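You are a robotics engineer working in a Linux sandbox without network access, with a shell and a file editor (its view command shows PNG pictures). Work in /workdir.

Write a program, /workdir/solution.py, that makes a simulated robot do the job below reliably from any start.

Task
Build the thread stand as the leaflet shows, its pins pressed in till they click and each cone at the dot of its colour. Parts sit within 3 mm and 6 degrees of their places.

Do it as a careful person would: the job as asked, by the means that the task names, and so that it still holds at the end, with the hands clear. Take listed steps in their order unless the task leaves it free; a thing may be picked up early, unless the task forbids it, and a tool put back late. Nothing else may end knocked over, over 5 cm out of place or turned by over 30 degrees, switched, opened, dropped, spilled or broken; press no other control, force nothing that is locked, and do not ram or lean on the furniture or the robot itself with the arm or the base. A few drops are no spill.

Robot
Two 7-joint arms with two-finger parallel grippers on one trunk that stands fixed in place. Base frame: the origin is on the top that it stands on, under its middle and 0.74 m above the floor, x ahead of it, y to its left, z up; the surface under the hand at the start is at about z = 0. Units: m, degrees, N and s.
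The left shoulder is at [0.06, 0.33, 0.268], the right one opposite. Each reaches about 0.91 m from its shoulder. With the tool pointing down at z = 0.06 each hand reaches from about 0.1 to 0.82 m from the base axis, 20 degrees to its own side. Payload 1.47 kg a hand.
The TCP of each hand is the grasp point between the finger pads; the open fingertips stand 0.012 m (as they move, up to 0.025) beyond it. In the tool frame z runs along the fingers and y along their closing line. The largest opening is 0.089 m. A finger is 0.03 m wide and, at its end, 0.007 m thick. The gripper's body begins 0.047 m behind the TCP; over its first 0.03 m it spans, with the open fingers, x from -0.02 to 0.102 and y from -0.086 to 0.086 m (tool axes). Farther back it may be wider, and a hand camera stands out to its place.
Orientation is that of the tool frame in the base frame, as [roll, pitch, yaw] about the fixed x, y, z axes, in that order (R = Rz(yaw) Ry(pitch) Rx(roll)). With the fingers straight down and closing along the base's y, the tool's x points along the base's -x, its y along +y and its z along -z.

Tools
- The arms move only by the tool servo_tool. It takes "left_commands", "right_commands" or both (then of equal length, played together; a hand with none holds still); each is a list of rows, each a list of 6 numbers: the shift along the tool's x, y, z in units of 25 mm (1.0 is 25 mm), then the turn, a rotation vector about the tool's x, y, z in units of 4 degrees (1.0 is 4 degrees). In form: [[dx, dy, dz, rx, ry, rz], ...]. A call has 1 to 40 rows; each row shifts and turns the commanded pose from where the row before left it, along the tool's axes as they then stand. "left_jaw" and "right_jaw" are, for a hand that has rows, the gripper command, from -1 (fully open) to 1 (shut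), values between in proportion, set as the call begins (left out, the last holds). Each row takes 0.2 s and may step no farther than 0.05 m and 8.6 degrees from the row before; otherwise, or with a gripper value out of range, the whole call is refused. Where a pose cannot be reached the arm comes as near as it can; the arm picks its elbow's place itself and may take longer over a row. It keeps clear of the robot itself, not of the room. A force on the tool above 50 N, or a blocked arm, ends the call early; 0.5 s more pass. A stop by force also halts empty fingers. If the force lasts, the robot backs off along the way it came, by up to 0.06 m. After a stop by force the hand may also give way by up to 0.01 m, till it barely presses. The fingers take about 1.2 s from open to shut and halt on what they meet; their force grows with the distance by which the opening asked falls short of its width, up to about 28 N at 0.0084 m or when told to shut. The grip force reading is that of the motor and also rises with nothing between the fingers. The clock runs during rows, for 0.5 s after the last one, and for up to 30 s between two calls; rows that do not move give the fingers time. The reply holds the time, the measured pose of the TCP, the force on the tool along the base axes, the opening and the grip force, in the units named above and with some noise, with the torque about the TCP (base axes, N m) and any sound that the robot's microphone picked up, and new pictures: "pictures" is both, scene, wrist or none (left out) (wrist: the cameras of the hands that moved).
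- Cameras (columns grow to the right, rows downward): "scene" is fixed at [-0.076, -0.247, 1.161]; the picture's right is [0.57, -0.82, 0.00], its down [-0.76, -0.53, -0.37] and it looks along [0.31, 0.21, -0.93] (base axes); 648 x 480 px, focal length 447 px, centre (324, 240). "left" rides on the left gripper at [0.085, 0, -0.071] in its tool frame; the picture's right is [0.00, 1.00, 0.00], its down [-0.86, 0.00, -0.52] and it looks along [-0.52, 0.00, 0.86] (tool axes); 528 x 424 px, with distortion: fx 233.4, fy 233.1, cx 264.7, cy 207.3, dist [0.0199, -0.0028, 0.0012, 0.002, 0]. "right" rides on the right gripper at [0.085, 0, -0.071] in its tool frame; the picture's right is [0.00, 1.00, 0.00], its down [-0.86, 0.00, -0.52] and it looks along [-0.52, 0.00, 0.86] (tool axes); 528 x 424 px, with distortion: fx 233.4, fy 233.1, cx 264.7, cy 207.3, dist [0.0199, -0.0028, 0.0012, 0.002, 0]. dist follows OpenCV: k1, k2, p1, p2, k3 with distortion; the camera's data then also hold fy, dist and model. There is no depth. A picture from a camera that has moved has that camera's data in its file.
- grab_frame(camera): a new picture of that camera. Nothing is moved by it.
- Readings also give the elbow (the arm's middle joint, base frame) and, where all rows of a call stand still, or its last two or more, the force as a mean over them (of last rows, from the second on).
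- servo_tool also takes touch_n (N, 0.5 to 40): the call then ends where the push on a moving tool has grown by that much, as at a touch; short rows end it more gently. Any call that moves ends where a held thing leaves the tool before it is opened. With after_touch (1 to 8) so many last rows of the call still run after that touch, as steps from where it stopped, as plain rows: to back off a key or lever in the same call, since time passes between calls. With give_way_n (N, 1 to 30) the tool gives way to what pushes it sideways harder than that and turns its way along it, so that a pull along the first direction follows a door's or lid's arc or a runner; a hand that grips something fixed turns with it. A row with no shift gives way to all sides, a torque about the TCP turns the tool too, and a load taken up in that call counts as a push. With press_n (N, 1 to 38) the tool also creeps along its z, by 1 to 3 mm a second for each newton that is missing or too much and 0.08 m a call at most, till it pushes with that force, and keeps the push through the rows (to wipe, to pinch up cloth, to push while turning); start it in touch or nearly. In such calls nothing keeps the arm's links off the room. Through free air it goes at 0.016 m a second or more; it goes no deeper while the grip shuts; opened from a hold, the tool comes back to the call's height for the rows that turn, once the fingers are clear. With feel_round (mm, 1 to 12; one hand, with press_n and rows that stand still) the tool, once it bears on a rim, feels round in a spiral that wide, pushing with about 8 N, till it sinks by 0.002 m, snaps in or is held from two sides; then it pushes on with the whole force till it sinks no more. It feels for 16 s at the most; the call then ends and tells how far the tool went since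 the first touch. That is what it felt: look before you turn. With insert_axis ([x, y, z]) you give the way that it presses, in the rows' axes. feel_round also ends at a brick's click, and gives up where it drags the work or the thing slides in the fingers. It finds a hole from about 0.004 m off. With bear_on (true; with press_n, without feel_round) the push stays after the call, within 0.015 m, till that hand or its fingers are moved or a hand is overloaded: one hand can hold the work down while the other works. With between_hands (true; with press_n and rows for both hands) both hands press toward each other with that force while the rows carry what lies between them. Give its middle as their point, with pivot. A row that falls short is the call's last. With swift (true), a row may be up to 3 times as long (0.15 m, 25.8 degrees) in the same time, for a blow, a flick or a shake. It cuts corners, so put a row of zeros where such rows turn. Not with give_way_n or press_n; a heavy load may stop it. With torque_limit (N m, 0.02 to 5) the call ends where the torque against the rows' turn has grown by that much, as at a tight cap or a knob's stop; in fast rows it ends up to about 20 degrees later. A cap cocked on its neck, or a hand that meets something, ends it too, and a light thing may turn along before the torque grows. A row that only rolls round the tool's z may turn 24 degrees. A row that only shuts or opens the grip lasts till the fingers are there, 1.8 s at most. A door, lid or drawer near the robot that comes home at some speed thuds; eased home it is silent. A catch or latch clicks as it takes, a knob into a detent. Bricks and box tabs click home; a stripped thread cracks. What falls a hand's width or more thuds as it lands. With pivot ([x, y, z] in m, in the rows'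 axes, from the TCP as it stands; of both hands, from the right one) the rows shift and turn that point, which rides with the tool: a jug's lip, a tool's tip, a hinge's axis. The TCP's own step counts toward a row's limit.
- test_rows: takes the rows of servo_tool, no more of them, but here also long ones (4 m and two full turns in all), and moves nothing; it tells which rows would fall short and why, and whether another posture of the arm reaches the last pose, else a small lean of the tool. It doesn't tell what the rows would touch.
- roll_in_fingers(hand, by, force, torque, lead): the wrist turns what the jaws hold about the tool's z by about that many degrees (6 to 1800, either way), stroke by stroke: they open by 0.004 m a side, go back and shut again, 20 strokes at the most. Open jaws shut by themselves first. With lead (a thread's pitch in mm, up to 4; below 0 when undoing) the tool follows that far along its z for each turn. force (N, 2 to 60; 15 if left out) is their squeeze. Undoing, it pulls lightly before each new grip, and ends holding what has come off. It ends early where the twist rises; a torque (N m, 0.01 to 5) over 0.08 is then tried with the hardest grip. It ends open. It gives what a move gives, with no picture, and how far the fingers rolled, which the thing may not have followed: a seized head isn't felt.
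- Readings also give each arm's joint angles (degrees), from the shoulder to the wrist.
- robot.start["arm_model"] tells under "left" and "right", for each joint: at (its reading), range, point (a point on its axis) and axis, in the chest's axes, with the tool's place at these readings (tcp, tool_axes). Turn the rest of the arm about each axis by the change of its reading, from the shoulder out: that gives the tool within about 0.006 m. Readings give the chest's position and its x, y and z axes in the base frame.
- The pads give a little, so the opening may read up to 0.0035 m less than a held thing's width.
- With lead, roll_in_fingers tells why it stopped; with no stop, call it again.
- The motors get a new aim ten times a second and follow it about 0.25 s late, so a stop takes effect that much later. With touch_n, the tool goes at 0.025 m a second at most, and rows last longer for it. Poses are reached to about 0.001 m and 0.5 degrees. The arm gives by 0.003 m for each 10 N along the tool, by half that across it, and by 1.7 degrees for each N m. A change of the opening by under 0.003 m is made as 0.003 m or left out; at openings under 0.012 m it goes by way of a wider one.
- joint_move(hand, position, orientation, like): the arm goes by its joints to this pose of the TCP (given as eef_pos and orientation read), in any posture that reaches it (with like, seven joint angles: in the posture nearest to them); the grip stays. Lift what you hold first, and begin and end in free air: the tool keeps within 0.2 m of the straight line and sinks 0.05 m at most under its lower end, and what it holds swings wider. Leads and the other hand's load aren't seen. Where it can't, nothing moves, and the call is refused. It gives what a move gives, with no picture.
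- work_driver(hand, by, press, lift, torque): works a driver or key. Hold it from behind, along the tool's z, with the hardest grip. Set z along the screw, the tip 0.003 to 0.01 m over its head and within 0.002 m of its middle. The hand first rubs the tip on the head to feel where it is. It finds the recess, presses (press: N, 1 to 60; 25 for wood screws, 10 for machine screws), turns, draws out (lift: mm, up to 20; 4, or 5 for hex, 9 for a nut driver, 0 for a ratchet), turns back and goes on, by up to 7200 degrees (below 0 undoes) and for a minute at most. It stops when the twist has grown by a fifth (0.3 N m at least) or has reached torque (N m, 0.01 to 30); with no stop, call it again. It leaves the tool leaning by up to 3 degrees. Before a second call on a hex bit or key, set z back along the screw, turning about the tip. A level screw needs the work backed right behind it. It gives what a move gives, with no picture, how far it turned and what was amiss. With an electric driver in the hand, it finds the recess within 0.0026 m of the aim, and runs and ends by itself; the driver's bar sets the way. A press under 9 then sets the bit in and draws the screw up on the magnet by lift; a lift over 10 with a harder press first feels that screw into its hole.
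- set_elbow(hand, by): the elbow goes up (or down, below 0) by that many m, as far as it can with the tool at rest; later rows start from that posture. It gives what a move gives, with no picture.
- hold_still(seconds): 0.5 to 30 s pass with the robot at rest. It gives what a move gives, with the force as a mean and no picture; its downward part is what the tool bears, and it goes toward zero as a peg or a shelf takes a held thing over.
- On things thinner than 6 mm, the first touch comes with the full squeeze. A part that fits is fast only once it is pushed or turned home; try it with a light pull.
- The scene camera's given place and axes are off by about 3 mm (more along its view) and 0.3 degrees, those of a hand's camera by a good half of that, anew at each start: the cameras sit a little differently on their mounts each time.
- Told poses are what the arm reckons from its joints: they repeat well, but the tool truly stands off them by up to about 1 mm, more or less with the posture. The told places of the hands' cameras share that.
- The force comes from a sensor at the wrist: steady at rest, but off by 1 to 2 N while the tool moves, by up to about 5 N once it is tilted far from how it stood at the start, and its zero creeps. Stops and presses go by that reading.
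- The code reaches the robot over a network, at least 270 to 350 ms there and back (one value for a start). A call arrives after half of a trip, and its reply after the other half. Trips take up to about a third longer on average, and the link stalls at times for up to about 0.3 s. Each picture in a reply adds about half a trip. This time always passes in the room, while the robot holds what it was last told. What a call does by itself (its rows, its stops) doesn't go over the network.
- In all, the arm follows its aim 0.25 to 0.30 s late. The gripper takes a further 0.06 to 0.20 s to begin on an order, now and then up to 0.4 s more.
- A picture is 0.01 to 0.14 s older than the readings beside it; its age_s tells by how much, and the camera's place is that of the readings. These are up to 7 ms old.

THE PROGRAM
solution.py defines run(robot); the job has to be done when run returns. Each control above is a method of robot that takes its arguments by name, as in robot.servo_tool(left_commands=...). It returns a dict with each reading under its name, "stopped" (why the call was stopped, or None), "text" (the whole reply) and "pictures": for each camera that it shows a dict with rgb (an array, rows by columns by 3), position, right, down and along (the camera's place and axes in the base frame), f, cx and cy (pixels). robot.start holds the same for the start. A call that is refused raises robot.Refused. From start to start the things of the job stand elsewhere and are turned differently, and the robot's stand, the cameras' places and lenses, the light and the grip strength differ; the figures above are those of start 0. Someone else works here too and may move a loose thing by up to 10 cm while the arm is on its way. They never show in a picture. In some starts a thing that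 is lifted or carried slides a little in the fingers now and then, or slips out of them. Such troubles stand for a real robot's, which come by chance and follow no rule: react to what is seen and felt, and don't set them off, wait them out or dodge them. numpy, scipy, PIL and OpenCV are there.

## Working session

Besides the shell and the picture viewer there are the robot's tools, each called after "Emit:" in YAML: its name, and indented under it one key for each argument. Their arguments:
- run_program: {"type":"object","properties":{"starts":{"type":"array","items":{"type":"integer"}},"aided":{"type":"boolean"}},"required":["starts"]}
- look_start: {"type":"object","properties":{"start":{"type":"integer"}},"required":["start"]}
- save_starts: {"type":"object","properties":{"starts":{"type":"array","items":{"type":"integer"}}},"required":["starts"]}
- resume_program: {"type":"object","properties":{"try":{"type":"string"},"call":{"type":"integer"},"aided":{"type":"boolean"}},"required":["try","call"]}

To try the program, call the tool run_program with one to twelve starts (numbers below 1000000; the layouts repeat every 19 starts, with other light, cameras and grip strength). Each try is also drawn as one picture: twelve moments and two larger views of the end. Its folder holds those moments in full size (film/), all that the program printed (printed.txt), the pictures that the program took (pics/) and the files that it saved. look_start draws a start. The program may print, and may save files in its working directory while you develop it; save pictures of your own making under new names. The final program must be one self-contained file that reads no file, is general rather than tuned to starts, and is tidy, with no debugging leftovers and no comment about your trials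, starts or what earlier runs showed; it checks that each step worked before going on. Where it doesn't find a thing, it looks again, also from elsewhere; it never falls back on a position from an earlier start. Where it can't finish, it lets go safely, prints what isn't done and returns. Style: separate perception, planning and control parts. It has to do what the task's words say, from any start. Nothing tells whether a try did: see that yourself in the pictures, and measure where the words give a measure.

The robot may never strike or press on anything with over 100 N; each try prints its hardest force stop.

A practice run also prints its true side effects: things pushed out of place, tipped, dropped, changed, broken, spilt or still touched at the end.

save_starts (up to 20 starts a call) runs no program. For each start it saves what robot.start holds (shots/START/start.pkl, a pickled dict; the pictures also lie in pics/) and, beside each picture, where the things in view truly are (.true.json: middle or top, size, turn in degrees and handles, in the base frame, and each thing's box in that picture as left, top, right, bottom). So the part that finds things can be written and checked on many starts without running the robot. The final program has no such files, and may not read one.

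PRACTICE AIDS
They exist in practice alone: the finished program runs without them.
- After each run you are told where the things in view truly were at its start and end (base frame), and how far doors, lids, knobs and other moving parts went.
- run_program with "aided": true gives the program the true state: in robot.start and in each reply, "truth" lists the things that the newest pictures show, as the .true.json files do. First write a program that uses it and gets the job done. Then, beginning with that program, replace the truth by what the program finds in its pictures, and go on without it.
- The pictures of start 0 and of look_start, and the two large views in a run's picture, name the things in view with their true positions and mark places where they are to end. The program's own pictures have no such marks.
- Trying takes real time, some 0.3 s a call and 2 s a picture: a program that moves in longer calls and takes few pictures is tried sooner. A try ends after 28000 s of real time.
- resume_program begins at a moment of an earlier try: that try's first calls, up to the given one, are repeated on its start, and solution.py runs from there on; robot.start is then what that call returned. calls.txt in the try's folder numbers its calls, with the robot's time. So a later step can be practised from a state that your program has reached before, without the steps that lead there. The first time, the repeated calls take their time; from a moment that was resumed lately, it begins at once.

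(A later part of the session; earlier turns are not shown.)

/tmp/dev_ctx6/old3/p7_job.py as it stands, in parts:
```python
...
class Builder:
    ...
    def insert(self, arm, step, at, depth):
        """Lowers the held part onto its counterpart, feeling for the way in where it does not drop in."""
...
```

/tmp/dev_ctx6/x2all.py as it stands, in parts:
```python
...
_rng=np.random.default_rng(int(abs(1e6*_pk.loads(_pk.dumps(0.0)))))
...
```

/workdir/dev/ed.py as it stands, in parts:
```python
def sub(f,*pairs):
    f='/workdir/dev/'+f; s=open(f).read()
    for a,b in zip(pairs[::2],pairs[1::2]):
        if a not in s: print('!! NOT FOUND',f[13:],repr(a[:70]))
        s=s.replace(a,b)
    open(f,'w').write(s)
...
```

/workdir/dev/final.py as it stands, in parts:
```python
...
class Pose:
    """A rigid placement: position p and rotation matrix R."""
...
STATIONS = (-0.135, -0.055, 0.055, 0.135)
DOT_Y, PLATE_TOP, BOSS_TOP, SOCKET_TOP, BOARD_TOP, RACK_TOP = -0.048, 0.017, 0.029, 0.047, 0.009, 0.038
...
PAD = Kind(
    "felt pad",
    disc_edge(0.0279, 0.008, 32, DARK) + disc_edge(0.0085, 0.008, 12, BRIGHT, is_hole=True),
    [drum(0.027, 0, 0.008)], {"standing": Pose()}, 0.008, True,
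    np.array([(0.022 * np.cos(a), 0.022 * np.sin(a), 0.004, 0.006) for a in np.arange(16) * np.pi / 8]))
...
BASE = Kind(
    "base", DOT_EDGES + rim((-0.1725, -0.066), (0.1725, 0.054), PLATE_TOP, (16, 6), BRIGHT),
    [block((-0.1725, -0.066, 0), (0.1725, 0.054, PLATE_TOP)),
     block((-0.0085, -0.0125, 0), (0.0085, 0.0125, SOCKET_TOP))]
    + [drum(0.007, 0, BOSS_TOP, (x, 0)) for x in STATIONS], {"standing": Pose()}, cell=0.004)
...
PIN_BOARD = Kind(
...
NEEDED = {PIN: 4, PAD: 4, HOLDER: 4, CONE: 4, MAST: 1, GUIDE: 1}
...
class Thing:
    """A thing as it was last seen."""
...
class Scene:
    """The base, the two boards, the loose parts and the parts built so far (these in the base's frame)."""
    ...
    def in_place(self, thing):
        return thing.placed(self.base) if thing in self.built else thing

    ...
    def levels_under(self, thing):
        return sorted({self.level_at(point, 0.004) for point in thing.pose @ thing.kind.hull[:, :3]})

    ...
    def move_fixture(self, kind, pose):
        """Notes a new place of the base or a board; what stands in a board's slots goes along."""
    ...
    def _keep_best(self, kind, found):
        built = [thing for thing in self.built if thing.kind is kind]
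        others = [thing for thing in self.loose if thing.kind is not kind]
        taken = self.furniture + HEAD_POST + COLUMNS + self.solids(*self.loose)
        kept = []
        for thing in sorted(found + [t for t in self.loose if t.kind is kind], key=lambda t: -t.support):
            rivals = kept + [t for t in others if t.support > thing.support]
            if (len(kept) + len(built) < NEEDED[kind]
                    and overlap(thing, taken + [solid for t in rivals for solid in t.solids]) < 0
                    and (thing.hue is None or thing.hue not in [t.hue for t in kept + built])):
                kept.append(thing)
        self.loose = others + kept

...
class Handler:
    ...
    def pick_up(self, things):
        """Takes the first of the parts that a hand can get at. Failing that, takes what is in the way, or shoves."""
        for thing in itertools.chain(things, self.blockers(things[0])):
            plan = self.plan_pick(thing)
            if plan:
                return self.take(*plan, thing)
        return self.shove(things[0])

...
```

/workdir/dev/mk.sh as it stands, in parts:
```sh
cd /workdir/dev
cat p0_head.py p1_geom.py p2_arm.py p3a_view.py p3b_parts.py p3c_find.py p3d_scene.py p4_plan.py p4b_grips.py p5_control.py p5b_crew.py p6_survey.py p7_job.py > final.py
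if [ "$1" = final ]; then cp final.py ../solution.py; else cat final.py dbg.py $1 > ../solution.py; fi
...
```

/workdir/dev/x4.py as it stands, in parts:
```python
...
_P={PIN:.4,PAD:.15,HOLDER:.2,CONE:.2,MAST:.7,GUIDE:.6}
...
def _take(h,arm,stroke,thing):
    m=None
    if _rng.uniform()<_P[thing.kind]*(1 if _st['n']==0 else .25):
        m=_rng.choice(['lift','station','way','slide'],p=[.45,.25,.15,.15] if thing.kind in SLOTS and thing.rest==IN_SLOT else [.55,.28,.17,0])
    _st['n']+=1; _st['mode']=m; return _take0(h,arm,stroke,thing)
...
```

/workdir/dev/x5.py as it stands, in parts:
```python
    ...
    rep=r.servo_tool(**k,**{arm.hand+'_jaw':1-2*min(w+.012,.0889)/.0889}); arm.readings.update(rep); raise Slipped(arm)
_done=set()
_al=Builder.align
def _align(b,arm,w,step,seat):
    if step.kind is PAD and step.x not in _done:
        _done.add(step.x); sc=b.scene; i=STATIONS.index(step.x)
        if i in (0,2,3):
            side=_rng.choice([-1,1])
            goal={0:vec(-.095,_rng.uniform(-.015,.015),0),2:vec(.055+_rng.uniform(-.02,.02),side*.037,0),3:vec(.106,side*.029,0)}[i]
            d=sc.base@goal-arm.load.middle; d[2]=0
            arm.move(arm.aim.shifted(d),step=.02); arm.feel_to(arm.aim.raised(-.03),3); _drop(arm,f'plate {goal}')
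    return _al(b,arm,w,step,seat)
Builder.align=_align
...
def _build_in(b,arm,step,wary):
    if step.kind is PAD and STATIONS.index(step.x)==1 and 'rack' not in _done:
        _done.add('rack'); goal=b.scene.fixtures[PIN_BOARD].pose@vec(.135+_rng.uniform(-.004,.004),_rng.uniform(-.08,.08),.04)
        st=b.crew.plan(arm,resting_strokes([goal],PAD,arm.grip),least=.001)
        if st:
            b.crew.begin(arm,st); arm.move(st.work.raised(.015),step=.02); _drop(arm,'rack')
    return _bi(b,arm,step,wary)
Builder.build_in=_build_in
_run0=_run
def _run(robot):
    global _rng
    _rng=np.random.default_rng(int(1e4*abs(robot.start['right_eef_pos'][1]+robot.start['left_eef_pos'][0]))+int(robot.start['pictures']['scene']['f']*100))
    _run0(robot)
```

```bash
cd /workdir/dev; cat p3b_parts.py; grep -n "def is_like" -A8 p3*.py
```

```text
# =====================================================================================
# Perception: the parts and the boards that they come on
# =====================================================================================

STATIONS = (-0.135, -0.055, 0.055, 0.135)
DOT_Y, PLATE_TOP, BOSS_TOP, SOCKET_TOP, BOARD_TOP, RACK_TOP = -0.048, 0.017, 0.029, 0.047, 0.009, 0.038


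def joined(outlines):
    outlines = list(outlines)
    return sum(outlines[1:], outlines[0])


def rim(low, high, z, counts, tone=ANY, face=1):
    """The four edges of a level rectangle."""
    (x0, y0), (x1, y1), up = low, high, face * EZ
    return joined([crease((x0, y0, z), (x1, y0, z), counts[0], up, up, tone, -EY),
                   crease((x0, y1, z), (x1, y1, z), counts[0], up, up, tone, EY),
                   crease((x0, y0, z), (x0, y1, z), counts[1], up, up, tone, -EX),
                   crease((x1, y0, z), (x1, y1, z), counts[1], up, up, tone, EX)])


def on_its_side(height, middle, slope=0.0):
    """Rest of a part whose axis lies along -x, its point at `middle` being `height` over the top."""
    return Pose((0, 0, height), rot_y(-np.pi / 2 - slope)) @ Pose((0, 0, -middle))


@dataclass(eq=False)
class Kind:
    """A kind of thing. Its frame lies in the middle of its foot, with z up as it is built in.

    `beyond` continues a rod's edges past its ends: an edge that runs on there belongs to something else."""
    name: str
    outline: Outline
    solids: list
    rests: dict
    height: float = 0.0
    is_round: bool = False
    hull: np.ndarray = None
    cell: float = 0.0015
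    beyond: Outline = None

    @property
    def radius(self):
        return max(norm(s.half[:2]) if not s.corner else s.corner for s in self.solids)

    @property
    def half_length(self):
        return max(self.height / 2, self.radius)


PIN = Kind(
    "spool pin",
    flanks((0.0045, 0.012), (0.0045, 0.095), 16) + flanks((0.0026, 0.0), (0.0026, 0.008), 3)
    + ring(0.0027, 0.097, 6) + ring(0.0024, 0.0, 8, face=-1, wall=0) + ring(0.0043, 0.012, 10, face=-1, wall=0),
    [drum(0.0045, 0, 0.097)], {"lying": on_its_side(0.0045, 0.0485)}, 0.097, True,
    beads((0, 0, 0.004), (0, 0, 0.093), 0.005, 0.008),
    beyond=joined(flanks((0.0045, z), (0.0045, z + 0.024), 4) for z in (-0.028, 0.101)))

PAD = Kind(
    "felt pad",
    disc_edge(0.0279, 0.008, 32, DARK) + disc_edge(0.0085, 0.008, 12, BRIGHT, is_hole=True),
    [drum(0.027, 0, 0.008)], {"standing": Pose()}, 0.008, True,
    np.array([(0.022 * np.cos(a), 0.022 * np.sin(a), 0.004, 0.006) for a in np.arange(16) * np.pi / 8]))

HOLDER = Kind(
    "cone holder",
    ring(0.0143, 0.04, 20, BRIGHT) + ring(0.0048, 0.04, 12, DARK) + flanks((0.0185, 0.002), (0.0146, 0.038), 5)
    + ring(0.0187, 0.0, 20, face=-1, wall=0.1),
    [drum(0.0195, 0, 0.02), drum(0.0172, 0.02, 0.04)],
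    {"standing": Pose(), "lying": on_its_side(0.016, 0.02, 0.105), "upside down": Pose((0, 0, 0.04), FLIP)},
    0.04, True, np.array([(0, 0, 0.012, 0.0215), (0, 0, 0.028, 0.018)]))

CONE = Kind(
    "cone",
    ring(0.011, 0.11, 16, wall=0) + ring(0.0072, 0.11, 14, DARK) + ring(0.0188, 0.099, 20, wall=0.1)
    + flanks((0.0272, 0.014), (0.019, 0.097), 12) + ring(0.0255, 0.0, 20, face=-1, wall=0.1),
    [drum(0.028, 0, 0.035), drum(0.0255, 0.035, 0.068), drum(0.0222, 0.068, 0.1), drum(0.0115, 0.1, 0.11)],
    {"standing": Pose(), "lying": on_its_side(0.0225, 0.055, 0.095)}, 0.11, True,
    np.array([(0, 0, z, 0.0295 - 0.1 * z) for z in (0.018, 0.036, 0.054, 0.072, 0.092)]
             + [(0.02 * np.cos(a), 0.02 * np.sin(a), 0.006, 0.008) for a in np.arange(10) * np.pi / 5]))

THREAD = joined(ring(0.0286 - 0.099 * z, z, 10, face=0, wall=0.1) for z in (0.03, 0.055, 0.08))

MAST = Kind(
    "mast", box_edges((-0.004, -0.008, 0), (0.004, 0.008, 0.2), (2, 3, 14)),
    [block((-0.004, -0.008, 0), (0.004, 0.008, 0.2))],
    {"lying": on_its_side(0.004, 0.1), "on edge": on_its_side(0.008, 0.1) @ Pose(R=rot_z(np.pi / 2))},
    0.2, False, beads((0, 0, 0.008), (0, 0, 0.192), 0.009, 0.01), 0.002,
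    joined(box_edges((-0.004, -0.008, z), (0.004, 0.008, z + 0.032), (0, 0, 3)) for z in (-0.038, 0.206)))

GUIDE = Kind(
    "guide",
    box_edges((-0.148, -0.0125, 0.018), (0.148, 0.0125, 0.026), (16, 3, 0))
    + joined(ring(0.0052, 0.0265, 8, WARM, at=(x, 0)) for x in STATIONS)
    + rim((-0.0085, -0.0125), (0.0085, 0.0125), 0, (2, 3), face=-1)
    + rim((-0.0048, -0.0088), (0.0048, 0.0088), 0, (2, 3), face=-1),
    [block((-0.148, -0.0125, 0.018), (0.148, 0.0125, 0.027)), block((-0.0085, -0.0125, 0), (0.0085, 0.0125, 0.018))],
    {"standing": Pose(), "upside down": Pose((0, 0, 0.0265), FLIP),
     "on edge": Pose((0, 0.013, 0.0125), rot_x(np.pi / 2))}, 0.026, False,
    np.vstack([beads((-0.142, y, 0.022), (0.142, y, 0.022), 0.008, 0.014) for y in (-0.006, 0.006)]
              + [beads((0, -0.004, 0.009), (0, 0.004, 0.009), 0.011)]), 0.003)

DOT_EDGES = joined(ring(0.011, PLATE_TOP, 24, DARK, at=(x, DOT_Y)) for x in STATIONS)
BOSS_HOLES = joined(ring(0.00407, BOSS_TOP, 10, DARK, at=(x, 0)) for x in STATIONS)
PLATE_COLOUR = np.float32([1.0, 0.98, 0.89])
PLATE_FACE = joined(ring(0.015, PLATE_TOP, 6, at=(x, 0.03)) for x in STATIONS)
DOTS = [ring(0.005, PLATE_TOP, 8, at=(x, DOT_Y)) for x in STATIONS]
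BASE = Kind(
    "base", DOT_EDGES + rim((-0.1725, -0.066), (0.1725, 0.054), PLATE_TOP, (16, 6), BRIGHT),
    [block((-0.1725, -0.066, 0), (0.1725, 0.054, PLATE_TOP)),
     block((-0.0085, -0.0125, 0), (0.0085, 0.0125, SOCKET_TOP))]
    + [drum(0.007, 0, BOSS_TOP, (x, 0)) for x in STATIONS], {"standing": Pose()}, cell=0.004)

BOARD_EDGES = rim((-0.16, -0.135), (0.16, 0.135), BOARD_TOP, (20, 16), WARM)
BOARD_SLAB = block((-0.16, -0.135, 0), (0.16, 0.135, BOARD_TOP))
PIN_BOARD = Kind(
    "pin board", BOARD_EDGES + rim((0.12, -0.1175), (0.15, 0.1175), RACK_TOP, (2, 14)),
    [BOARD_SLAB, block((0.12, -0.1175, 0), (0.15, 0.1175, RACK_TOP))], {"standing": Pose()}, cell=0.004)
CONE_BOARD = Kind(
    "cone board", BOARD_EDGES + rim((0.11, 0.0055), (0.14, 0.0345), 0.038, (2, 2)),
    [BOARD_SLAB, block((0.11, 0.005, 0), (0.14, 0.035, 0.04))]
    + [block((x - 0.006, -0.123, 0), (x + 0.006, -0.079, 0.03)) for x in (-0.075, 0.075)],
    {"standing": Pose()}, cell=0.004)
SLOTS = {PIN: (PIN_BOARD, [Pose((0.135, y, BOARD_TOP)) for y in (-0.1005, -0.0335, 0.0335, 0.1005)]),
         MAST: (CONE_BOARD, [Pose((0.125, 0.02, BOARD_TOP), rot_z(np.pi / 2))])}
IN_SLOT, IN_BASE, DROPPED = "in its slot", "loose in the base", "as it was dropped"
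NEEDED = {PIN: 4, PAD: 4, HOLDER: 4, CONE: 4, MAST: 1, GUIDE: 1}

TABLE = block((-2, -2, -1), (2, 2, 0))
TABLE_WIDTH_FROM_PIN_BOARD = 0.975
AROUND_PIN_BOARD = [
    block((-2, 0.3, -1), (2, 2, 2)),  # side wall
    block((0.415, -2, -1), (2, 2, 2)),  # front wall
    block((0.2, -2, 0.8), (2, 2, 2)),  # shelf
    Solid(Pose((0.281, 0.045, 0.125), rot_y(0.55)), vec(0.02, 0.22, 0.165)),  # leaflet
    block((0.172, -0.48, 0), (0.435, -0.19, 0.11)),  # tub
    block((0.153, -0.497, 0.05), (0.435, -0.172, 0.088))]  # its rim
HEAD_POST = ([drum(0.05, 0, 0.09, (0.003, 0)), block((-0.13, -0.031, 0.088), (0.076, 0.031, 0.118)),
              Solid(Pose((-0.0925, 0, 0.425), rot_y(-0.291)), vec(0.03, 0.03, 0.34), 0.03),
              drum(0.11, 0.69, 0.91, (-0.16, 0))])
UNKNOWN_ROOM = [block((-2, -2, -1), (-0.3, 2, 2)), block((-2, -2, -1), (-0.14, 2, 0.25)),
                block((-2, -2, -1), (0, -0.7, 2)), block((-2, -2, -1), (2, -0.92, 2)), block((-2, -2, 0.88), (2, 2, 2))]
COLUMNS = [drum(0.064, 0, 0.02, SHOULDER[hand][:2]) for hand in HANDS]


@dataclass(eq=False)
class Thing:
    """A thing as it was last seen."""
    kind: Kind
    pose: Pose
    rest: str = "standing"
    support: float = 0.0
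    seen: int = 0
    hue: float = None

    @property
    def middle(self):
        return self.pose @ vec(0, 0, self.kind.height / 2)

    @property
    def solids(self):
        return [solid.moved(self.pose) for solid in self.kind.solids]

    def placed(self, frame):
        return replace(self, pose=frame @ self.pose)

    def is_like(self, other):
        """Whether two rods lie in about the same place."""
        return norm((self.middle - other.middle)[:2]) < 0.025 and abs(self.pose.axis @ other.pose.axis) > 0.9

    def end_for_end(self):
        return replace(self, pose=self.pose @ Pose((0, 0, self.kind.height), rot_x(np.pi)))


p3b_parts.py:168:    def is_like(self, other):
p3b_parts.py-169-        """Whether two rods lie in about the same place."""
p3b_parts.py-170-        return norm((self.middle - other.middle)[:2]) < 0.025 and abs(self.pose.axis @ other.pose.axis) > 0.9
p3b_parts.py-171-
p3b_parts.py-172-    def end_for_end(self):
p3b_parts.py-173-        return replace(self, pose=self.pose @ Pose((0, 0, self.kind.height), rot_x(np.pi)))
p3b_parts.py-174-
p3b_parts.py-175-
```

```bash
cd /workdir/dev; python3 - <<'E'
from ed import *
sub('p3d_scene.py','''        built = [thing for thing in self.built if thing.kind is kind]
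        others''','''        built = [self.in_place(thing) for thing in self.built if thing.kind is kind]
        others''','''            if (len(kept) + len(built) < NEEDED[kind]
''','''            if (len(kept) + len(built) < NEEDED[kind] and not any(map(thing.is_like, built))
''')
sub('p3b_parts.py','Whether two rods lie in about the same place.','Whether two parts are in about the same place, with their axes the same way.')
sub('p7_job.py','''        """Takes the first of the parts that a hand can get at. Failing that, takes what is in the way, or shoves."""
''','''        """Takes the first of the parts that a hand can get at. Failing that, takes what is in the way, or shoves.

        A part that lies on the base goes before any other, lest it be built over."""
        things = [thing for thing in things if PLATE_TOP in self.scene.levels_under(thing)] or things
''')
E
python3 - <<'E'
import re
x4=open('/workdir/dev/x4.py').read(); x5=open('/workdir/dev/x5.py').read()
x4=x4.replace("if _rng.uniform()<_P[thing.kind]","if _MODE[0]==4 and _rng.uniform()<_P[thing.kind]")
x4=x4[:x4.index('_run0=_run')]
x5=x5[x5.index('_done=set()'):].replace('_al=','_al5=').replace('return _al(','return _al5(').replace('def _align','def _align5').replace('=_align','=_align5')
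x5=x5.replace("if step.kind is PAD and step.x","if _MODE[0]==5 and step.kind is PAD and step.x").replace("if step.kind is PAD and STATIONS","if _MODE[0]==5 and step.kind is PAD and STATIONS")
x5=x5.replace("    _run0(robot)","    _MODE[0]=5 if _rng.uniform()<.35 else 4; print('MODE',_MODE)\n    _run0(robot)")
open('/workdir/dev/x6.py','w').write('_MODE=[0]\n'+x4+x5)
E
cat trace.py x6.py > x6all.py; sh mk.sh x6all.py; python3 -c "
import sys; sys.path.insert(0,'/workdir'); import solution"; python3 - <<'E'
import sys; sys.path.insert(0,'/workdir/dev')
from final import *
sc=Scene(); sc.move_fixture(BASE,Pose((.3,0,0))); sc.move_fixture(PIN_BOARD,Pose((.365,.365,0)))
print(sc.levels_under(Thing(PAD,Pose((.33,.03,.017)))), PLATE_TOP in sc.levels_under(Thing(PAD,Pose((.33,.03,.017)))))
E
```

```text
[np.float64(0.017)] True
```

Emit:
run_program:
  starts: [166,167,168,169,170,171,172,173,174,175,176,177]
  aided: true

```text
start 166: the program ran to its end; ended at 1779 s after 778 calls; force stops 0; side effects: none; picture: runs/028_start166/film.png
truly, at the start (base frame, m): thread stand base middle [0.252, -0.008, 0.024], turned 133.0 degrees; felt pad middle [0.245, 0.37, 0.013], turned -90.0 degrees; cone holder middle [0.484, 0.498, 0.02], turned 126.0 degrees; blue overlocking cone middle [0.237, -0.389, 0.064], turned 17.0 degrees; felt pad middle [0.245, 0.26, 0.013], turned -90.0 degrees; cone holder middle [0.42, 0.348, 0.029], turned -90.0 degrees; green overlocking cone middle [0.335, -0.375, 0.064], turned 46.0 degrees; felt pad middle [0.333, 0.37, 0.013], turned -90.0 degrees; cone holder middle [0.42, 0.281, 0.029], turned -90.0 degrees; red overlocking cone middle [0.252, -0.259, 0.064], turned -87.0 degrees; felt pad middle [0.333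, 0.26, 0.013], turned -90.0 degrees; cone holder middle [0.42, 0.214, 0.029], turned -90.0 degrees; yellow overlocking cone middle [0.346, -0.277, 0.064], turned 74.0 degrees; guide mast middle [0.481, -0.315, 0.109], turned -87.0 degrees; thread guide middle [0.266, -0.468, 0.022], turned 12.0 degrees; spool pin middle [0.5, 0.415, 0.057], turned -90.0 degrees
truly, at the end (base frame, m): thread stand base middle [0.252, -0.008, 0.024], turned 133.0 degrees; felt pad middle [0.21, 0.028, 0.021], turned -167.0 degrees; blue overlocking cone middle [0.341, -0.109, 0.08], turned 111.0 degrees; felt pad middle [0.285, -0.053, 0.021], turned -137.0 degrees; green overlocking cone middle [0.285, -0.052, 0.08], turned 79.0 degrees; felt pad middle [0.155, 0.086, 0.021], turned -146.0 degrees; red overlocking cone middle [0.209, 0.029, 0.08], turned -74.0 degrees; yellow overlocking cone middle [0.155, 0.087, 0.08], turned 108.0 degrees; guide mast middle [0.248, -0.012, 0.117], turned -46.0 degrees; thread guide middle [0.248, -0.012, 0.214], turned 133.0 degrees; thread stand leaflet middle [0.643, 0.355, 0.133], turned -90.0 degrees; pin board middle [0.368, 0.314, 0.019], turned -90.0 degrees; cone board middle [0.357, -0.343, 0.02], turned -87.0 degrees
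felt pad 3: the felt pad has slipped out of the left hand
felt pad 4: the felt pad has slipped out of the left hand
felt pad 4: the fingers did not close on the felt pad
The thread stand is built. cpu 181

start 167: the program ran to its end; ended at 1396 s after 622 calls; force stops 0; side effects: none; picture: runs/028_start167/film.png
truly, at the start (base frame, m): thread stand base middle [0.293, 0.103, 0.024], turned 171.0 degrees; felt pad middle [0.245, 0.52, 0.013], turned -90.0 degrees; cone holder middle [0.461, 0.662, 0.02], turned 76.0 degrees; blue overlocking cone middle [0.091, -0.181, 0.055], turned 112.0 degrees; felt pad middle [0.245, 0.41, 0.013], turned -90.0 degrees; cone holder middle [0.42, 0.498, 0.029], turned -90.0 degrees; green overlocking cone middle [0.375, -0.215, 0.064], turned -90.0 degrees; felt pad middle [0.333, 0.52, 0.013], turned -90.0 degrees; cone holder middle [0.42, 0.431, 0.029], turned -90.0 degrees; red overlocking cone middle [0.18, -0.002, 0.022], turned 84.0 degrees; felt pad middle [0.333, 0.41, 0.013], turned -90.0 degrees; cone holder middle [0.42, 0.364, 0.029], turned -90.0 degrees; yellow overlocking cone middle [0.395, -0.095, 0.064], turned 131.0 degrees; guide mast middle [0.49, -0.185, 0.109], turned -90.0 degrees; thread guide middle [0.365, -0.306, 0.023], turned 0.0 degrees; spool pin middle [0.5, 0.565, 0.057], turned -90.0 degrees
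truly, at the end (base frame, m): thread stand base middle [0.293, 0.103, 0.024], turned 171.0 degrees; felt pad middle [0.237, 0.106, 0.021], turned -160.0 degrees; blue overlocking cone middle [0.425, 0.079, 0.08], turned -116.0 degrees; felt pad middle [0.347, 0.088, 0.021], turned -158.0 degrees; green overlocking cone middle [0.346, 0.089, 0.08], turned -61.0 degrees; felt pad middle [0.159, 0.118, 0.021], turned -158.0 degrees; red overlocking cone middle [0.237, 0.105, 0.08], turned 131.0 degrees; yellow overlocking cone middle [0.161, 0.117, 0.08], turned 143.0 degrees; guide mast middle [0.292, 0.097, 0.117], turned 171.0 degrees; thread guide middle [0.292, 0.097, 0.214], turned -9.0 degrees; pin board middle [0.365, 0.465, 0.019], turned -90.0 degrees
felt pad 2: the felt pad has slipped out of the left hand
cone 2: the cone has slipped out of the right hand
guide: the guide has slipped out of the right hand
The thread stand is built. cpu 141

start 168: the program ran to its end; ended at 1339 s after 604 calls; force stops 0; side effects: none; picture: runs/028_start168/film.png
truly, at the start (base frame, m): thread stand base middle [0.26, -0.172, 0.024], turned 85.0 degrees; felt pad middle [0.245, 0.22, 0.013], turned -90.0 degrees; cone holder middle [0.47, 0.386, 0.02], turned 67.0 degrees; blue overlocking cone middle [0.231, -0.529, 0.064], turned 43.0 degrees; felt pad middle [0.245, 0.11, 0.013], turned -90.0 degrees; cone holder middle [0.42, 0.198, 0.029], turned -90.0 degrees; green overlocking cone middle [0.347, -0.536, 0.064], turned 89.0 degrees; felt pad middle [0.333, 0.22, 0.013], turned -90.0 degrees; cone holder middle [0.42, 0.131, 0.029], turned -90.0 degrees; red overlocking cone middle [0.23, -0.419, 0.064], turned -79.0 degrees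; felt pad middle [0.333, 0.11, 0.013], turned -90.0 degrees; cone holder middle [0.42, 0.064, 0.029], turned -90.0 degrees; yellow overlocking cone middle [0.339, -0.403, 0.064], turned 25.0 degrees; guide mast middle [0.49, -0.485, 0.109], turned -90.0 degrees; thread guide middle [0.365, -0.606, 0.023], turned 0.0 degrees; spool pin middle [0.5, 0.265, 0.057], turned -90.0 degrees
truly, at the end (base frame, m): thread stand base middle [0.26, -0.172, 0.024], turned 85.0 degrees; felt pad middle [0.248, -0.227, 0.021], turned 14.0 degrees; blue overlocking cone middle [0.242, -0.306, 0.08], turned 48.0 degrees; felt pad middle [0.242, -0.306, 0.021], turned -142.0 degrees; green overlocking cone middle [0.25, -0.226, 0.08], turned 133.0 degrees; felt pad middle [0.259, -0.116, 0.021], turned -123.0 degrees; red overlocking cone middle [0.26, -0.117, 0.08], turned -34.0 degrees; felt pad middle [0.266, -0.038, 0.021], turned -97.0 degrees; yellow overlocking cone middle [0.267, -0.038, 0.08], turned 69.0 degrees; guide mast middle [0.254, -0.172, 0.117], turned -95.0 degrees; thread guide middle [0.254, -0.172, 0.214], turned 85.0 degrees; thread stand leaflet middle [0.651, 0.22, 0.133], turned -90.0 degrees; pin board middle [0.364, 0.165, 0.019], turned -90.0 degrees
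felt pad 2: the left hand cannot get to the place
felt pad 3: the felt pad has slipped out of the left hand
felt pad 4: the felt pad has slipped out of the left hand
The thread stand is built. cpu 138

start 169: the program ran to its end; ended at 1495 s after 632 calls; force stops 0; side effects: none; picture: runs/028_start169/film.png
truly, at the start (base frame, m): thread stand base middle [0.318, -0.128, 0.024], turned 16.0 degrees; felt pad middle [0.245, 0.217, 0.013], turned -90.0 degrees; cone holder middle [0.435, 0.395, 0.02], turned -145.0 degrees; blue overlocking cone middle [0.258, -0.547, 0.064], turned -50.0 degrees; felt pad middle [0.245, 0.107, 0.013], turned -90.0 degrees; cone holder middle [0.42, 0.196, 0.029], turned -90.0 degrees; green overlocking cone middle [0.371, -0.514, 0.064], turned -88.0 degrees; felt pad middle [0.333, 0.218, 0.013], turned -90.0 degrees; cone holder middle [0.42, 0.129, 0.029], turned -90.0 degrees; red overlocking cone middle [0.257, -0.419, 0.064], turned -88.0 degrees; felt pad middle [0.333, 0.108, 0.013], turned -90.0 degrees; cone holder middle [0.42, 0.062, 0.029], turned -90.0 degrees; yellow overlocking cone middle [0.406, -0.415, 0.064], turned -175.0 degrees; guide mast middle [0.484, -0.48, 0.109], turned -88.0 degrees; thread guide middle [0.365, -0.606, 0.023], turned 2.0 degrees; spool pin middle [0.499, 0.264, 0.057], turned -90.0 degrees
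truly, at the end (base frame, m): thread stand base middle [0.318, -0.128, 0.024], turned 16.0 degrees; felt pad middle [0.447, -0.084, 0.021], turned 46.0 degrees; blue overlocking cone middle [0.188, -0.16, 0.08], turned 6.0 degrees; felt pad middle [0.187, -0.159, 0.021], turned -174.0 degrees; green overlocking cone middle [0.265, -0.137, 0.08], turned -27.0 degrees; felt pad middle [0.369, -0.107, 0.021], turned -153.0 degrees; red overlocking cone middle [0.369, -0.107, 0.08], turned -4.0 degrees; felt pad middle [0.263, -0.136, 0.021], turned -132.0 degrees; yellow overlocking cone middle [0.447, -0.087, 0.08], turned -140.0 degrees; guide mast middle [0.316, -0.122, 0.117], turned -164.0 degrees; thread guide middle [0.316, -0.122, 0.214], turned 15.0 degrees; thread stand leaflet middle [0.64, 0.225, 0.133], turned -90.0 degrees; pin board middle [0.364, 0.162, 0.019], turned -90.0 degrees; cone board middle [0.36, -0.505, 0.02], turned -88.0 degrees
cone holder 2: the cone holder has slipped out of the left hand
cone 3: the cone has slipped out of the right hand
mast: the mast has slipped out of the right hand
The thread stand is built. cpu 197

start 170: the program ran to its end; ended at 1571 s after 668 calls; force stops 0; side effects: none; picture: runs/028_start170/film.png
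truly, at the start (base frame, m): thread stand base middle [0.26, -0.12, 0.024], turned -90.0 degrees; felt pad middle [0.195, 0.27, 0.013], turned -90.0 degrees; cone holder middle [0.37, 0.315, 0.029], turned -90.0 degrees; blue overlocking cone middle [0.215, -0.453, 0.064], turned 165.0 degrees; felt pad middle [0.195, 0.16, 0.013], turned -90.0 degrees; cone holder middle [0.37, 0.248, 0.029], turned -90.0 degrees; green overlocking cone middle [0.321, -0.488, 0.064], turned -124.0 degrees; felt pad middle [0.283, 0.27, 0.013], turned -90.0 degrees; cone holder middle [0.397, 0.416, 0.02], turned 154.0 degrees; red overlocking cone middle [0.215, -0.365, 0.064], turned -90.0 degrees; felt pad middle [0.283, 0.16, 0.013], turned -90.0 degrees; cone holder middle [0.37, 0.114, 0.029], turned -90.0 degrees; yellow overlocking cone middle [0.286, -0.334, 0.064], turned -1.0 degrees; guide mast middle [0.44, -0.435, 0.109], turned -90.0 degrees; thread guide middle [0.315, -0.556, 0.023], turned 0.0 degrees; spool pin middle [0.45, 0.315, 0.057], turned -90.0 degrees
truly, at the end (base frame, m): thread stand base middle [0.26, -0.12, 0.024], turned -90.0 degrees; felt pad middle [0.266, -0.255, 0.021], turned 21.0 degrees; cone holder middle [0.266, -0.176, 0.049], turned -141.0 degrees; blue overlocking cone middle [0.265, 0.014, 0.08], turned -94.0 degrees; felt pad middle [0.266, -0.064, 0.021], turned -141.0 degrees; cone holder middle [0.266, -0.065, 0.049], turned -120.0 degrees; green overlocking cone middle [0.265, -0.066, 0.08], turned -54.0 degrees; felt pad middle [0.266, -0.175, 0.021], turned 99.0 degrees; cone holder middle [0.266, -0.255, 0.049], turned -135.0 degrees; red overlocking cone middle [0.265, -0.174, 0.08], turned -39.0 degrees; felt pad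 middle [0.266, 0.015, 0.021], turned -123.0 degrees; yellow overlocking cone middle [0.266, -0.254, 0.08], turned 29.0 degrees; guide mast middle [0.266, -0.12, 0.117], turned -90.0 degrees; thread guide middle [0.266, -0.12, 0.214], turned 90.0 degrees; spool pin middle [0.266, -0.255, 0.066], turned -140.0 degrees; spool pin middle [0.265, -0.176, 0.066], turned -171.0 degrees
cone 1: the cone has slipped out of the right hand
mast: the mast has slipped out of the right hand
guide: the guide has slipped out of the right hand
The thread stand is built. cpu 196

start 171: the program ran to its end; ended at 1418 s after 631 calls; force stops 0; side effects: none; picture: runs/028_start171/film.png
truly, at the start (base frame, m): thread stand base middle [0.245, -0.028, 0.024], turned -18.0 degrees; felt pad middle [0.245, 0.32, 0.013], turned -90.0 degrees; cone holder middle [0.42, 0.365, 0.029], turned -90.0 degrees; blue overlocking cone middle [0.142, -0.42, 0.022], turned -79.0 degrees; felt pad middle [0.245, 0.21, 0.013], turned -90.0 degrees; cone holder middle [0.42, 0.298, 0.029], turned -90.0 degrees; green overlocking cone middle [0.375, -0.415, 0.064], turned -90.0 degrees; felt pad middle [0.333, 0.32, 0.013], turned -90.0 degrees; cone holder middle [0.474, 0.454, 0.02], turned -111.0 degrees; red overlocking cone middle [0.265, -0.315, 0.064], turned -90.0 degrees; felt pad middle [0.333, 0.21, 0.013], turned -90.0 degrees; cone holder middle [0.42, 0.164, 0.029], turned -90.0 degrees; yellow overlocking cone middle [0.378, -0.345, 0.064], turned 93.0 degrees; guide mast middle [0.49, -0.385, 0.109], turned -90.0 degrees; thread guide middle [0.266, -0.526, 0.022], turned 18.0 degrees; spool pin middle [0.5, 0.365, 0.057], turned -90.0 degrees
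truly, at the end (base frame, m): thread stand base middle [0.245, -0.028, 0.024], turned -18.0 degrees; felt pad middle [0.298, -0.039, 0.021], turned -122.0 degrees; blue overlocking cone middle [0.119, 0.021, 0.08], turned -23.0 degrees; felt pad middle [0.119, 0.021, 0.021], turned 93.0 degrees; green overlocking cone middle [0.194, -0.005, 0.08], turned -27.0 degrees; red overlocking cone middle [0.297, -0.039, 0.08], turned -49.0 degrees; felt pad middle [0.195, -0.005, 0.021], turned -117.0 degrees; yellow overlocking cone middle [0.373, -0.064, 0.08], turned 114.0 degrees; guide mast middle [0.246, -0.022, 0.117], turned 162.0 degrees; thread guide middle [0.246, -0.022, 0.214], turned 162.0 degrees; cone board middle [0.365, -0.405, 0.02], turned -90.0 degrees; thread stand leaflet middle [0.654, 0.312, 0.133], turned -89.0 degrees; pin board middle [0.391, 0.222, 0.019], turned -86.0 degrees
cone holder 2: the cone holder has slipped out of the left hand
cone holder 4: the fingers did not close on the cone holder
mast: the mast has slipped out of the right hand
The thread stand is built. cpu 114

start 172: the program ran to its end; ended at 1143 s after 508 calls; force stops 0; side effects: none; picture: runs/028_start172/film.png
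truly, at the start (base frame, m): thread stand base middle [0.302, -0.102, 0.024], turned -17.0 degrees; felt pad middle [0.245, 0.27, 0.013], turned -90.0 degrees; cone holder middle [0.42, 0.315, 0.029], turned -90.0 degrees; blue overlocking cone middle [0.2, -0.485, 0.064], turned -161.0 degrees; felt pad middle [0.245, 0.16, 0.013], turned -90.0 degrees; cone holder middle [0.42, 0.248, 0.029], turned -90.0 degrees; green overlocking cone middle [0.345, -0.502, 0.064], turned 37.0 degrees; felt pad middle [0.333, 0.27, 0.013], turned -90.0 degrees; cone holder middle [0.47, 0.414, 0.02], turned -160.0 degrees; red overlocking cone middle [0.23, -0.367, 0.064], turned -47.0 degrees; felt pad middle [0.333, 0.16, 0.013], turned -90.0 degrees; cone holder middle [0.42, 0.114, 0.029], turned -90.0 degrees; yellow overlocking cone middle [0.387, -0.391, 0.064], turned 0.0 degrees; guide mast middle [0.481, -0.434, 0.109], turned -88.0 degrees; thread guide middle [0.338, -0.587, 0.022], turned 174.0 degrees; spool pin middle [0.5, 0.315, 0.057], turned -90.0 degrees
truly, at the end (base frame, m): thread stand base middle [0.302, -0.102, 0.024], turned -17.0 degrees; felt pad middle [0.432, -0.136, 0.021], turned -168.0 degrees; cone holder middle [0.356, -0.112, 0.049], turned -147.0 degrees; blue overlocking cone middle [0.174, -0.056, 0.08], turned 130.0 degrees; felt pad middle [0.175, -0.056, 0.021], turned -146.0 degrees; cone holder middle [0.252, -0.08, 0.049], turned -168.0 degrees; green overlocking cone middle [0.252, -0.08, 0.08], turned 98.0 degrees; felt pad middle [0.357, -0.113, 0.021], turned -145.0 degrees; cone holder middle [0.433, -0.137, 0.049], turned 121.0 degrees; red overlocking cone middle [0.356, -0.113, 0.08], turned 16.0 degrees; felt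 pad middle [0.251, -0.079, 0.021], turned -88.0 degrees; yellow overlocking cone middle [0.434, -0.137, 0.08], turned 43.0 degrees; thread guide middle [0.304, -0.096, 0.214], turned 163.0 degrees; spool pin middle [0.432, -0.136, 0.066], turned -147.0 degrees; spool pin middle [0.356, -0.112, 0.066], turned -127.0 degrees; spool pin middle [0.251, -0.08, 0.066], turned -128.0 degrees
cone 2: the cone has slipped out of the right hand
mast: the mast has slipped out of the right hand
guide: the guide has slipped out of the right hand
The thread stand is built. cpu 93

start 173: the program ran to its end; ended at 1127 s after 469 calls; force stops 0; side effects: none; picture: runs/028_start173/film.png
truly, at the start (base frame, m): thread stand base middle [0.282, -0.069, 0.024], turned 139.0 degrees; felt pad middle [0.245, 0.32, 0.013], turned -90.0 degrees; cone holder middle [0.42, 0.365, 0.029], turned -90.0 degrees; blue overlocking cone middle [0.205, -0.422, 0.064], turned 26.0 degrees; felt pad middle [0.245, 0.21, 0.013], turned -90.0 degrees; cone holder middle [0.494, 0.461, 0.02], turned -133.0 degrees; green overlocking cone middle [0.329, -0.419, 0.064], turned -59.0 degrees; felt pad middle [0.333, 0.32, 0.013], turned -90.0 degrees; cone holder middle [0.42, 0.231, 0.029], turned -90.0 degrees; red overlocking cone middle [0.256, -0.314, 0.064], turned -89.0 degrees; felt pad middle [0.333, 0.21, 0.013], turned -90.0 degrees; cone holder middle [0.42, 0.164, 0.029], turned -90.0 degrees; yellow overlocking cone middle [0.389, -0.329, 0.064], turned -136.0 degrees; guide mast middle [0.482, -0.38, 0.109], turned -89.0 degrees; thread guide middle [0.301, -0.59, 0.013], turned 9.0 degrees; spool pin middle [0.5, 0.365, 0.057], turned -90.0 degrees
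truly, at the end (base frame, m): thread stand base middle [0.282, -0.069, 0.024], turned 139.0 degrees; felt pad middle [0.236, -0.038, 0.021], turned -151.0 degrees; cone holder middle [0.419, 0.365, 0.029], turned -90.0 degrees; blue overlocking cone middle [0.205, -0.422, 0.064], turned 26.0 degrees; felt pad middle [0.319, -0.109, 0.021], turned -68.0 degrees; cone holder middle [0.494, 0.461, 0.02], turned -133.0 degrees; green overlocking cone middle [0.329, -0.419, 0.064], turned -59.0 degrees; felt pad middle [0.176, 0.014, 0.021], turned 170.0 degrees; cone holder middle [0.419, 0.231, 0.029], turned -90.0 degrees; red overlocking cone middle [0.256, -0.314, 0.064], turned -89.0 degrees; felt pad middle [0.415, -0.141, 0.021], turned -30.0 degrees; cone holder middle [0.365, -0.126, 0.033], turned 145.0 degrees; yellow overlocking cone middle [0.389, -0.329, 0.064], turned -136.0 degrees; guide mast middle [0.482, -0.38, 0.109], turned -89.0 degrees; thread guide middle [0.301, -0.59, 0.013], turned 9.0 degrees; spool pin middle [0.176, 0.014, 0.065], turned 175.0 degrees
cone holder 1: a cone holder is not where it was
cone holder 1: a cone holder is not where it was
cone holder 1: a cone holder is not where it was
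Giving up: 10 attempts at the cone holder 1 have failed. Not done: cone holder 1, cone holder 2, cone holder 3 cpu 192

start 174: the program ran to its end; ended at 1779 s after 581 calls; force stops 0; side effects: none; picture: runs/028_start174/film.png
truly, at the start (base frame, m): thread stand base middle [0.276, -0.054, 0.024], turned -19.0 degrees; felt pad middle [0.195, 0.27, 0.013], turned -90.0 degrees; cone holder middle [0.377, 0.407, 0.02], turned 1.0 degrees; blue overlocking cone middle [0.108, -0.449, 0.055], turned 94.0 degrees; felt pad middle [0.195, 0.16, 0.013], turned -90.0 degrees; cone holder middle [0.37, 0.248, 0.029], turned -90.0 degrees; green overlocking cone middle [0.295, -0.474, 0.064], turned 6.0 degrees; felt pad middle [0.283, 0.27, 0.013], turned -90.0 degrees; cone holder middle [0.37, 0.181, 0.029], turned -90.0 degrees; red overlocking cone middle [0.215, -0.365, 0.064], turned -90.0 degrees; felt pad middle [0.283, 0.16, 0.013], turned -90.0 degrees; cone holder middle [0.37, 0.114, 0.029], turned -90.0 degrees; yellow overlocking cone middle [0.31, -0.374, 0.064], turned 3.0 degrees; guide mast middle [0.44, -0.435, 0.109], turned -90.0 degrees; thread guide middle [0.315, -0.556, 0.023], turned 0.0 degrees; spool pin middle [0.45, 0.315, 0.057], turned -90.0 degrees
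truly, at the end (base frame, m): thread stand base middle [0.276, -0.054, 0.024], turned -19.0 degrees; felt pad middle [0.195, 0.27, 0.013], turned -90.0 degrees; cone holder middle [0.377, 0.407, 0.02], turned 1.0 degrees; blue overlocking cone middle [0.108, -0.449, 0.055], turned 94.0 degrees; felt pad middle [0.195, 0.16, 0.013], turned -90.0 degrees; cone holder middle [0.37, 0.248, 0.029], turned -90.0 degrees; green overlocking cone middle [0.295, -0.474, 0.064], turned 6.0 degrees; felt pad middle [0.283, 0.27, 0.013], turned -90.0 degrees; cone holder middle [0.37, 0.181, 0.029], turned -90.0 degrees; red overlocking cone middle [0.215, -0.365, 0.064], turned -90.0 degrees; felt pad middle [0.283, 0.16, 0.013], turned -90.0 degrees; cone holder middle [0.37, 0.114, 0.029], turned -90.0 degrees; yellow overlocking cone middle [0.31, -0.374, 0.064], turned 3.0 degrees; guide mast middle [0.44, -0.435, 0.109], turned -90.0 degrees; thread guide middle [0.315, -0.556, 0.023], turned 0.0 degrees; spool pin middle [0.329, -0.067, 0.066], turned -83.0 degrees
spool pin 4: neither hand can get at the spool pin
spool pin 4: neither hand can get at the spool pin
spool pin 4: neither hand can get at the spool pin
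Giving up: 10 attempts at the spool pin 4 have failed. Not done: spool pin 4, felt pad 1, felt pad 2, felt pad cpu 489

start 175: the program ran to its end; ended at 1218 s after 543 calls; force stops 0; side effects: none; picture: runs/028_start175/film.png
truly, at the start (base frame, m): thread stand base middle [0.283, 0.1, 0.024], turned -27.0 degrees; felt pad middle [0.245, 0.52, 0.013], turned -90.0 degrees; cone holder middle [0.491, 0.648, 0.02], turned 57.0 degrees; blue overlocking cone middle [0.116, -0.177, 0.055], turned 108.0 degrees; felt pad middle [0.245, 0.41, 0.013], turned -90.0 degrees; cone holder middle [0.42, 0.498, 0.029], turned -90.0 degrees; green overlocking cone middle [0.375, -0.215, 0.064], turned -90.0 degrees; felt pad middle [0.333, 0.52, 0.013], turned -90.0 degrees; cone holder middle [0.42, 0.431, 0.029], turned -90.0 degrees; felt pad middle [0.333, 0.41, 0.013], turned -90.0 degrees; cone holder middle [0.42, 0.364, 0.029], turned -90.0 degrees; yellow overlocking cone middle [0.3, -0.193, 0.064], turned 94.0 degrees; guide mast middle [0.49, -0.185, 0.109], turned -90.0 degrees; thread guide middle [0.365, -0.306, 0.023], turned 0.0 degrees; spool pin middle [0.5, 0.565, 0.057], turned -90.0 degrees; spool pin middle [0.5, 0.498, 0.057], turned -90.0 degrees
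truly, at the end (base frame, m): thread stand base middle [0.283, 0.1, 0.024], turned -27.0 degrees; felt pad middle [0.406, 0.044, 0.021], turned -138.0 degrees; blue overlocking cone middle [0.167, 0.166, 0.08], turned -113.0 degrees; felt pad middle [0.164, 0.167, 0.021], turned 164.0 degrees; green overlocking cone middle [0.237, 0.13, 0.08], turned -55.0 degrees; felt pad middle [0.335, 0.08, 0.021], turned -178.0 degrees; red overlocking cone middle [0.335, 0.079, 0.08], turned 70.0 degrees; felt pad middle [0.236, 0.13, 0.021], turned -137.0 degrees; yellow overlocking cone middle [0.405, 0.043, 0.08], turned 106.0 degrees; guide mast middle [0.286, 0.105, 0.117], turned 153.0 degrees; thread guide middle [0.286, 0.105, 0.214], turned -27.0 degrees; pin board middle [0.363, 0.465, 0.019], turned -90.0 degrees
cone holder 3: the cone holder has slipped out of the left hand
cone holder 3: the cone holder has slipped out of the left hand
mast: the mast has slipped out of the right hand
The thread stand is built. cpu 162

start 176: the program ran to its end; ended at 1387 s after 620 calls; force stops 0; side effects: none; picture: runs/028_start176/film.png
truly, at the start (base frame, m): thread stand base middle [0.273, -0.044, 0.024], turned 15.0 degrees; felt pad middle [0.245, 0.32, 0.013], turned -90.0 degrees; cone holder middle [0.42, 0.365, 0.029], turned -90.0 degrees; blue overlocking cone middle [0.266, -0.428, 0.064], turned 119.0 degrees; felt pad middle [0.245, 0.21, 0.013], turned -90.0 degrees; cone holder middle [0.451, 0.505, 0.02], turned 170.0 degrees; green overlocking cone middle [0.356, -0.443, 0.064], turned -107.0 degrees; felt pad middle [0.333, 0.32, 0.013], turned -90.0 degrees; cone holder middle [0.42, 0.231, 0.029], turned -90.0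 degrees; felt pad middle [0.333, 0.21, 0.013], turned -90.0 degrees; cone holder middle [0.42, 0.164, 0.029], turned -90.0 degrees; yellow overlocking cone middle [0.386, -0.301, 0.064], turned -9.0 degrees; guide mast middle [0.49, -0.385, 0.109], turned -90.0 degrees; thread guide middle [0.365, -0.506, 0.023], turned 0.0 degrees; spool pin middle [0.5, 0.365, 0.057], turned -90.0 degrees; spool pin middle [0.5, 0.298, 0.057], turned -90.0 degrees
truly, at the end (base frame, m): thread stand base middle [0.273, -0.044, 0.024], turned 15.0 degrees; felt pad middle [0.402, -0.004, 0.021], turned 145.0 degrees; blue overlocking cone middle [0.141, -0.073, 0.08], turned -168.0 degrees; felt pad middle [0.141, -0.073, 0.021], turned 163.0 degrees; green overlocking cone middle [0.22, -0.054, 0.08], turned -32.0 degrees; felt pad middle [0.325, -0.025, 0.021], turned -155.0 degrees; red overlocking cone middle [0.325, -0.024, 0.08], turned 3.0 degrees; felt pad middle [0.218, -0.053, 0.021], turned -156.0 degrees; yellow overlocking cone middle [0.402, -0.002, 0.08], turned 6.0 degrees; guide mast middle [0.272, -0.039, 0.117], turned -164.0 degrees; thread guide middle [0.272, -0.038, 0.214], turned 16.0 degrees; thread stand leaflet middle [0.64, 0.325, 0.133], turned -90.0 degrees; cone board middle [0.365, -0.405, 0.02], turned -90.0 degrees; pin board middle [0.364, 0.265, 0.019], turned -90.0 degrees
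cone 3: the cone has slipped out of the left hand
mast: it does not go in
guide: the guide has slipped out of the right hand
The thread stand is built. cpu 117

start 177: the program ran to its end; ended at 1353 s after 592 calls; force stops 0; side effects: none; picture: runs/028_start177/film.png
truly, at the start (base frame, m): thread stand base middle [0.278, -0.123, 0.024], turned 79.0 degrees; felt pad middle [0.245, 0.27, 0.013], turned -90.0 degrees; cone holder middle [0.42, 0.315, 0.029], turned -90.0 degrees; felt pad middle [0.245, 0.16, 0.013], turned -90.0 degrees; cone holder middle [0.42, 0.248, 0.029], turned -90.0 degrees; green overlocking cone middle [0.308, -0.47, 0.064], turned 109.0 degrees; felt pad middle [0.333, 0.27, 0.013], turned -90.0 degrees; cone holder middle [0.428, 0.399, 0.02], turned 160.0 degrees; red overlocking cone middle [0.265, -0.365, 0.064], turned -90.0 degrees; felt pad middle [0.333, 0.16, 0.013], turned -90.0 degrees; cone holder middle [0.42, 0.114, 0.029], turned -90.0 degrees; yellow overlocking cone middle [0.396, -0.414, 0.064], turned -13.0 degrees; guide mast middle [0.49, -0.435, 0.109], turned -90.0 degrees; thread guide middle [0.365, -0.556, 0.023], turned 0.0 degrees; spool pin middle [0.5, 0.315, 0.057], turned -90.0 degrees; spool pin middle [0.5, 0.248, 0.057], turned -90.0 degrees
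truly, at the end (base frame, m): thread stand base middle [0.277, -0.123, 0.024], turned 79.0 degrees; felt pad middle [0.26, -0.175, 0.021], turned 111.0 degrees; blue overlocking cone middle [0.246, -0.254, 0.08], turned 86.0 degrees; felt pad middle [0.247, -0.254, 0.021], turned -150.0 degrees; green overlocking cone middle [0.262, -0.176, 0.08], turned 169.0 degrees; felt pad middle [0.282, -0.067, 0.021], turned -132.0 degrees; red overlocking cone middle [0.282, -0.068, 0.08], turned -31.0 degrees; felt pad middle [0.295, 0.01, 0.021], turned -42.0 degrees; yellow overlocking cone middle [0.297, 0.01, 0.08], turned 87.0 degrees; guide mast middle [0.271, -0.122, 0.117], turned -101.0 degrees; thread guide middle [0.271, -0.122, 0.214], turned 79.0 degrees; thread stand leaflet middle [0.653, 0.29, 0.133], turned -91.0 degrees; pin board middle [0.369, 0.213, 0.019], turned -91.0 degrees; cone board middle [0.365, -0.455, 0.02], turned -90.0 degrees
felt pad 2: the felt pad has slipped out of the left hand
felt pad 3: the felt pad has slipped out of the left hand
felt pad 4: the felt pad has slipped out of the left hand
The thread stand is built. cpu 116
```

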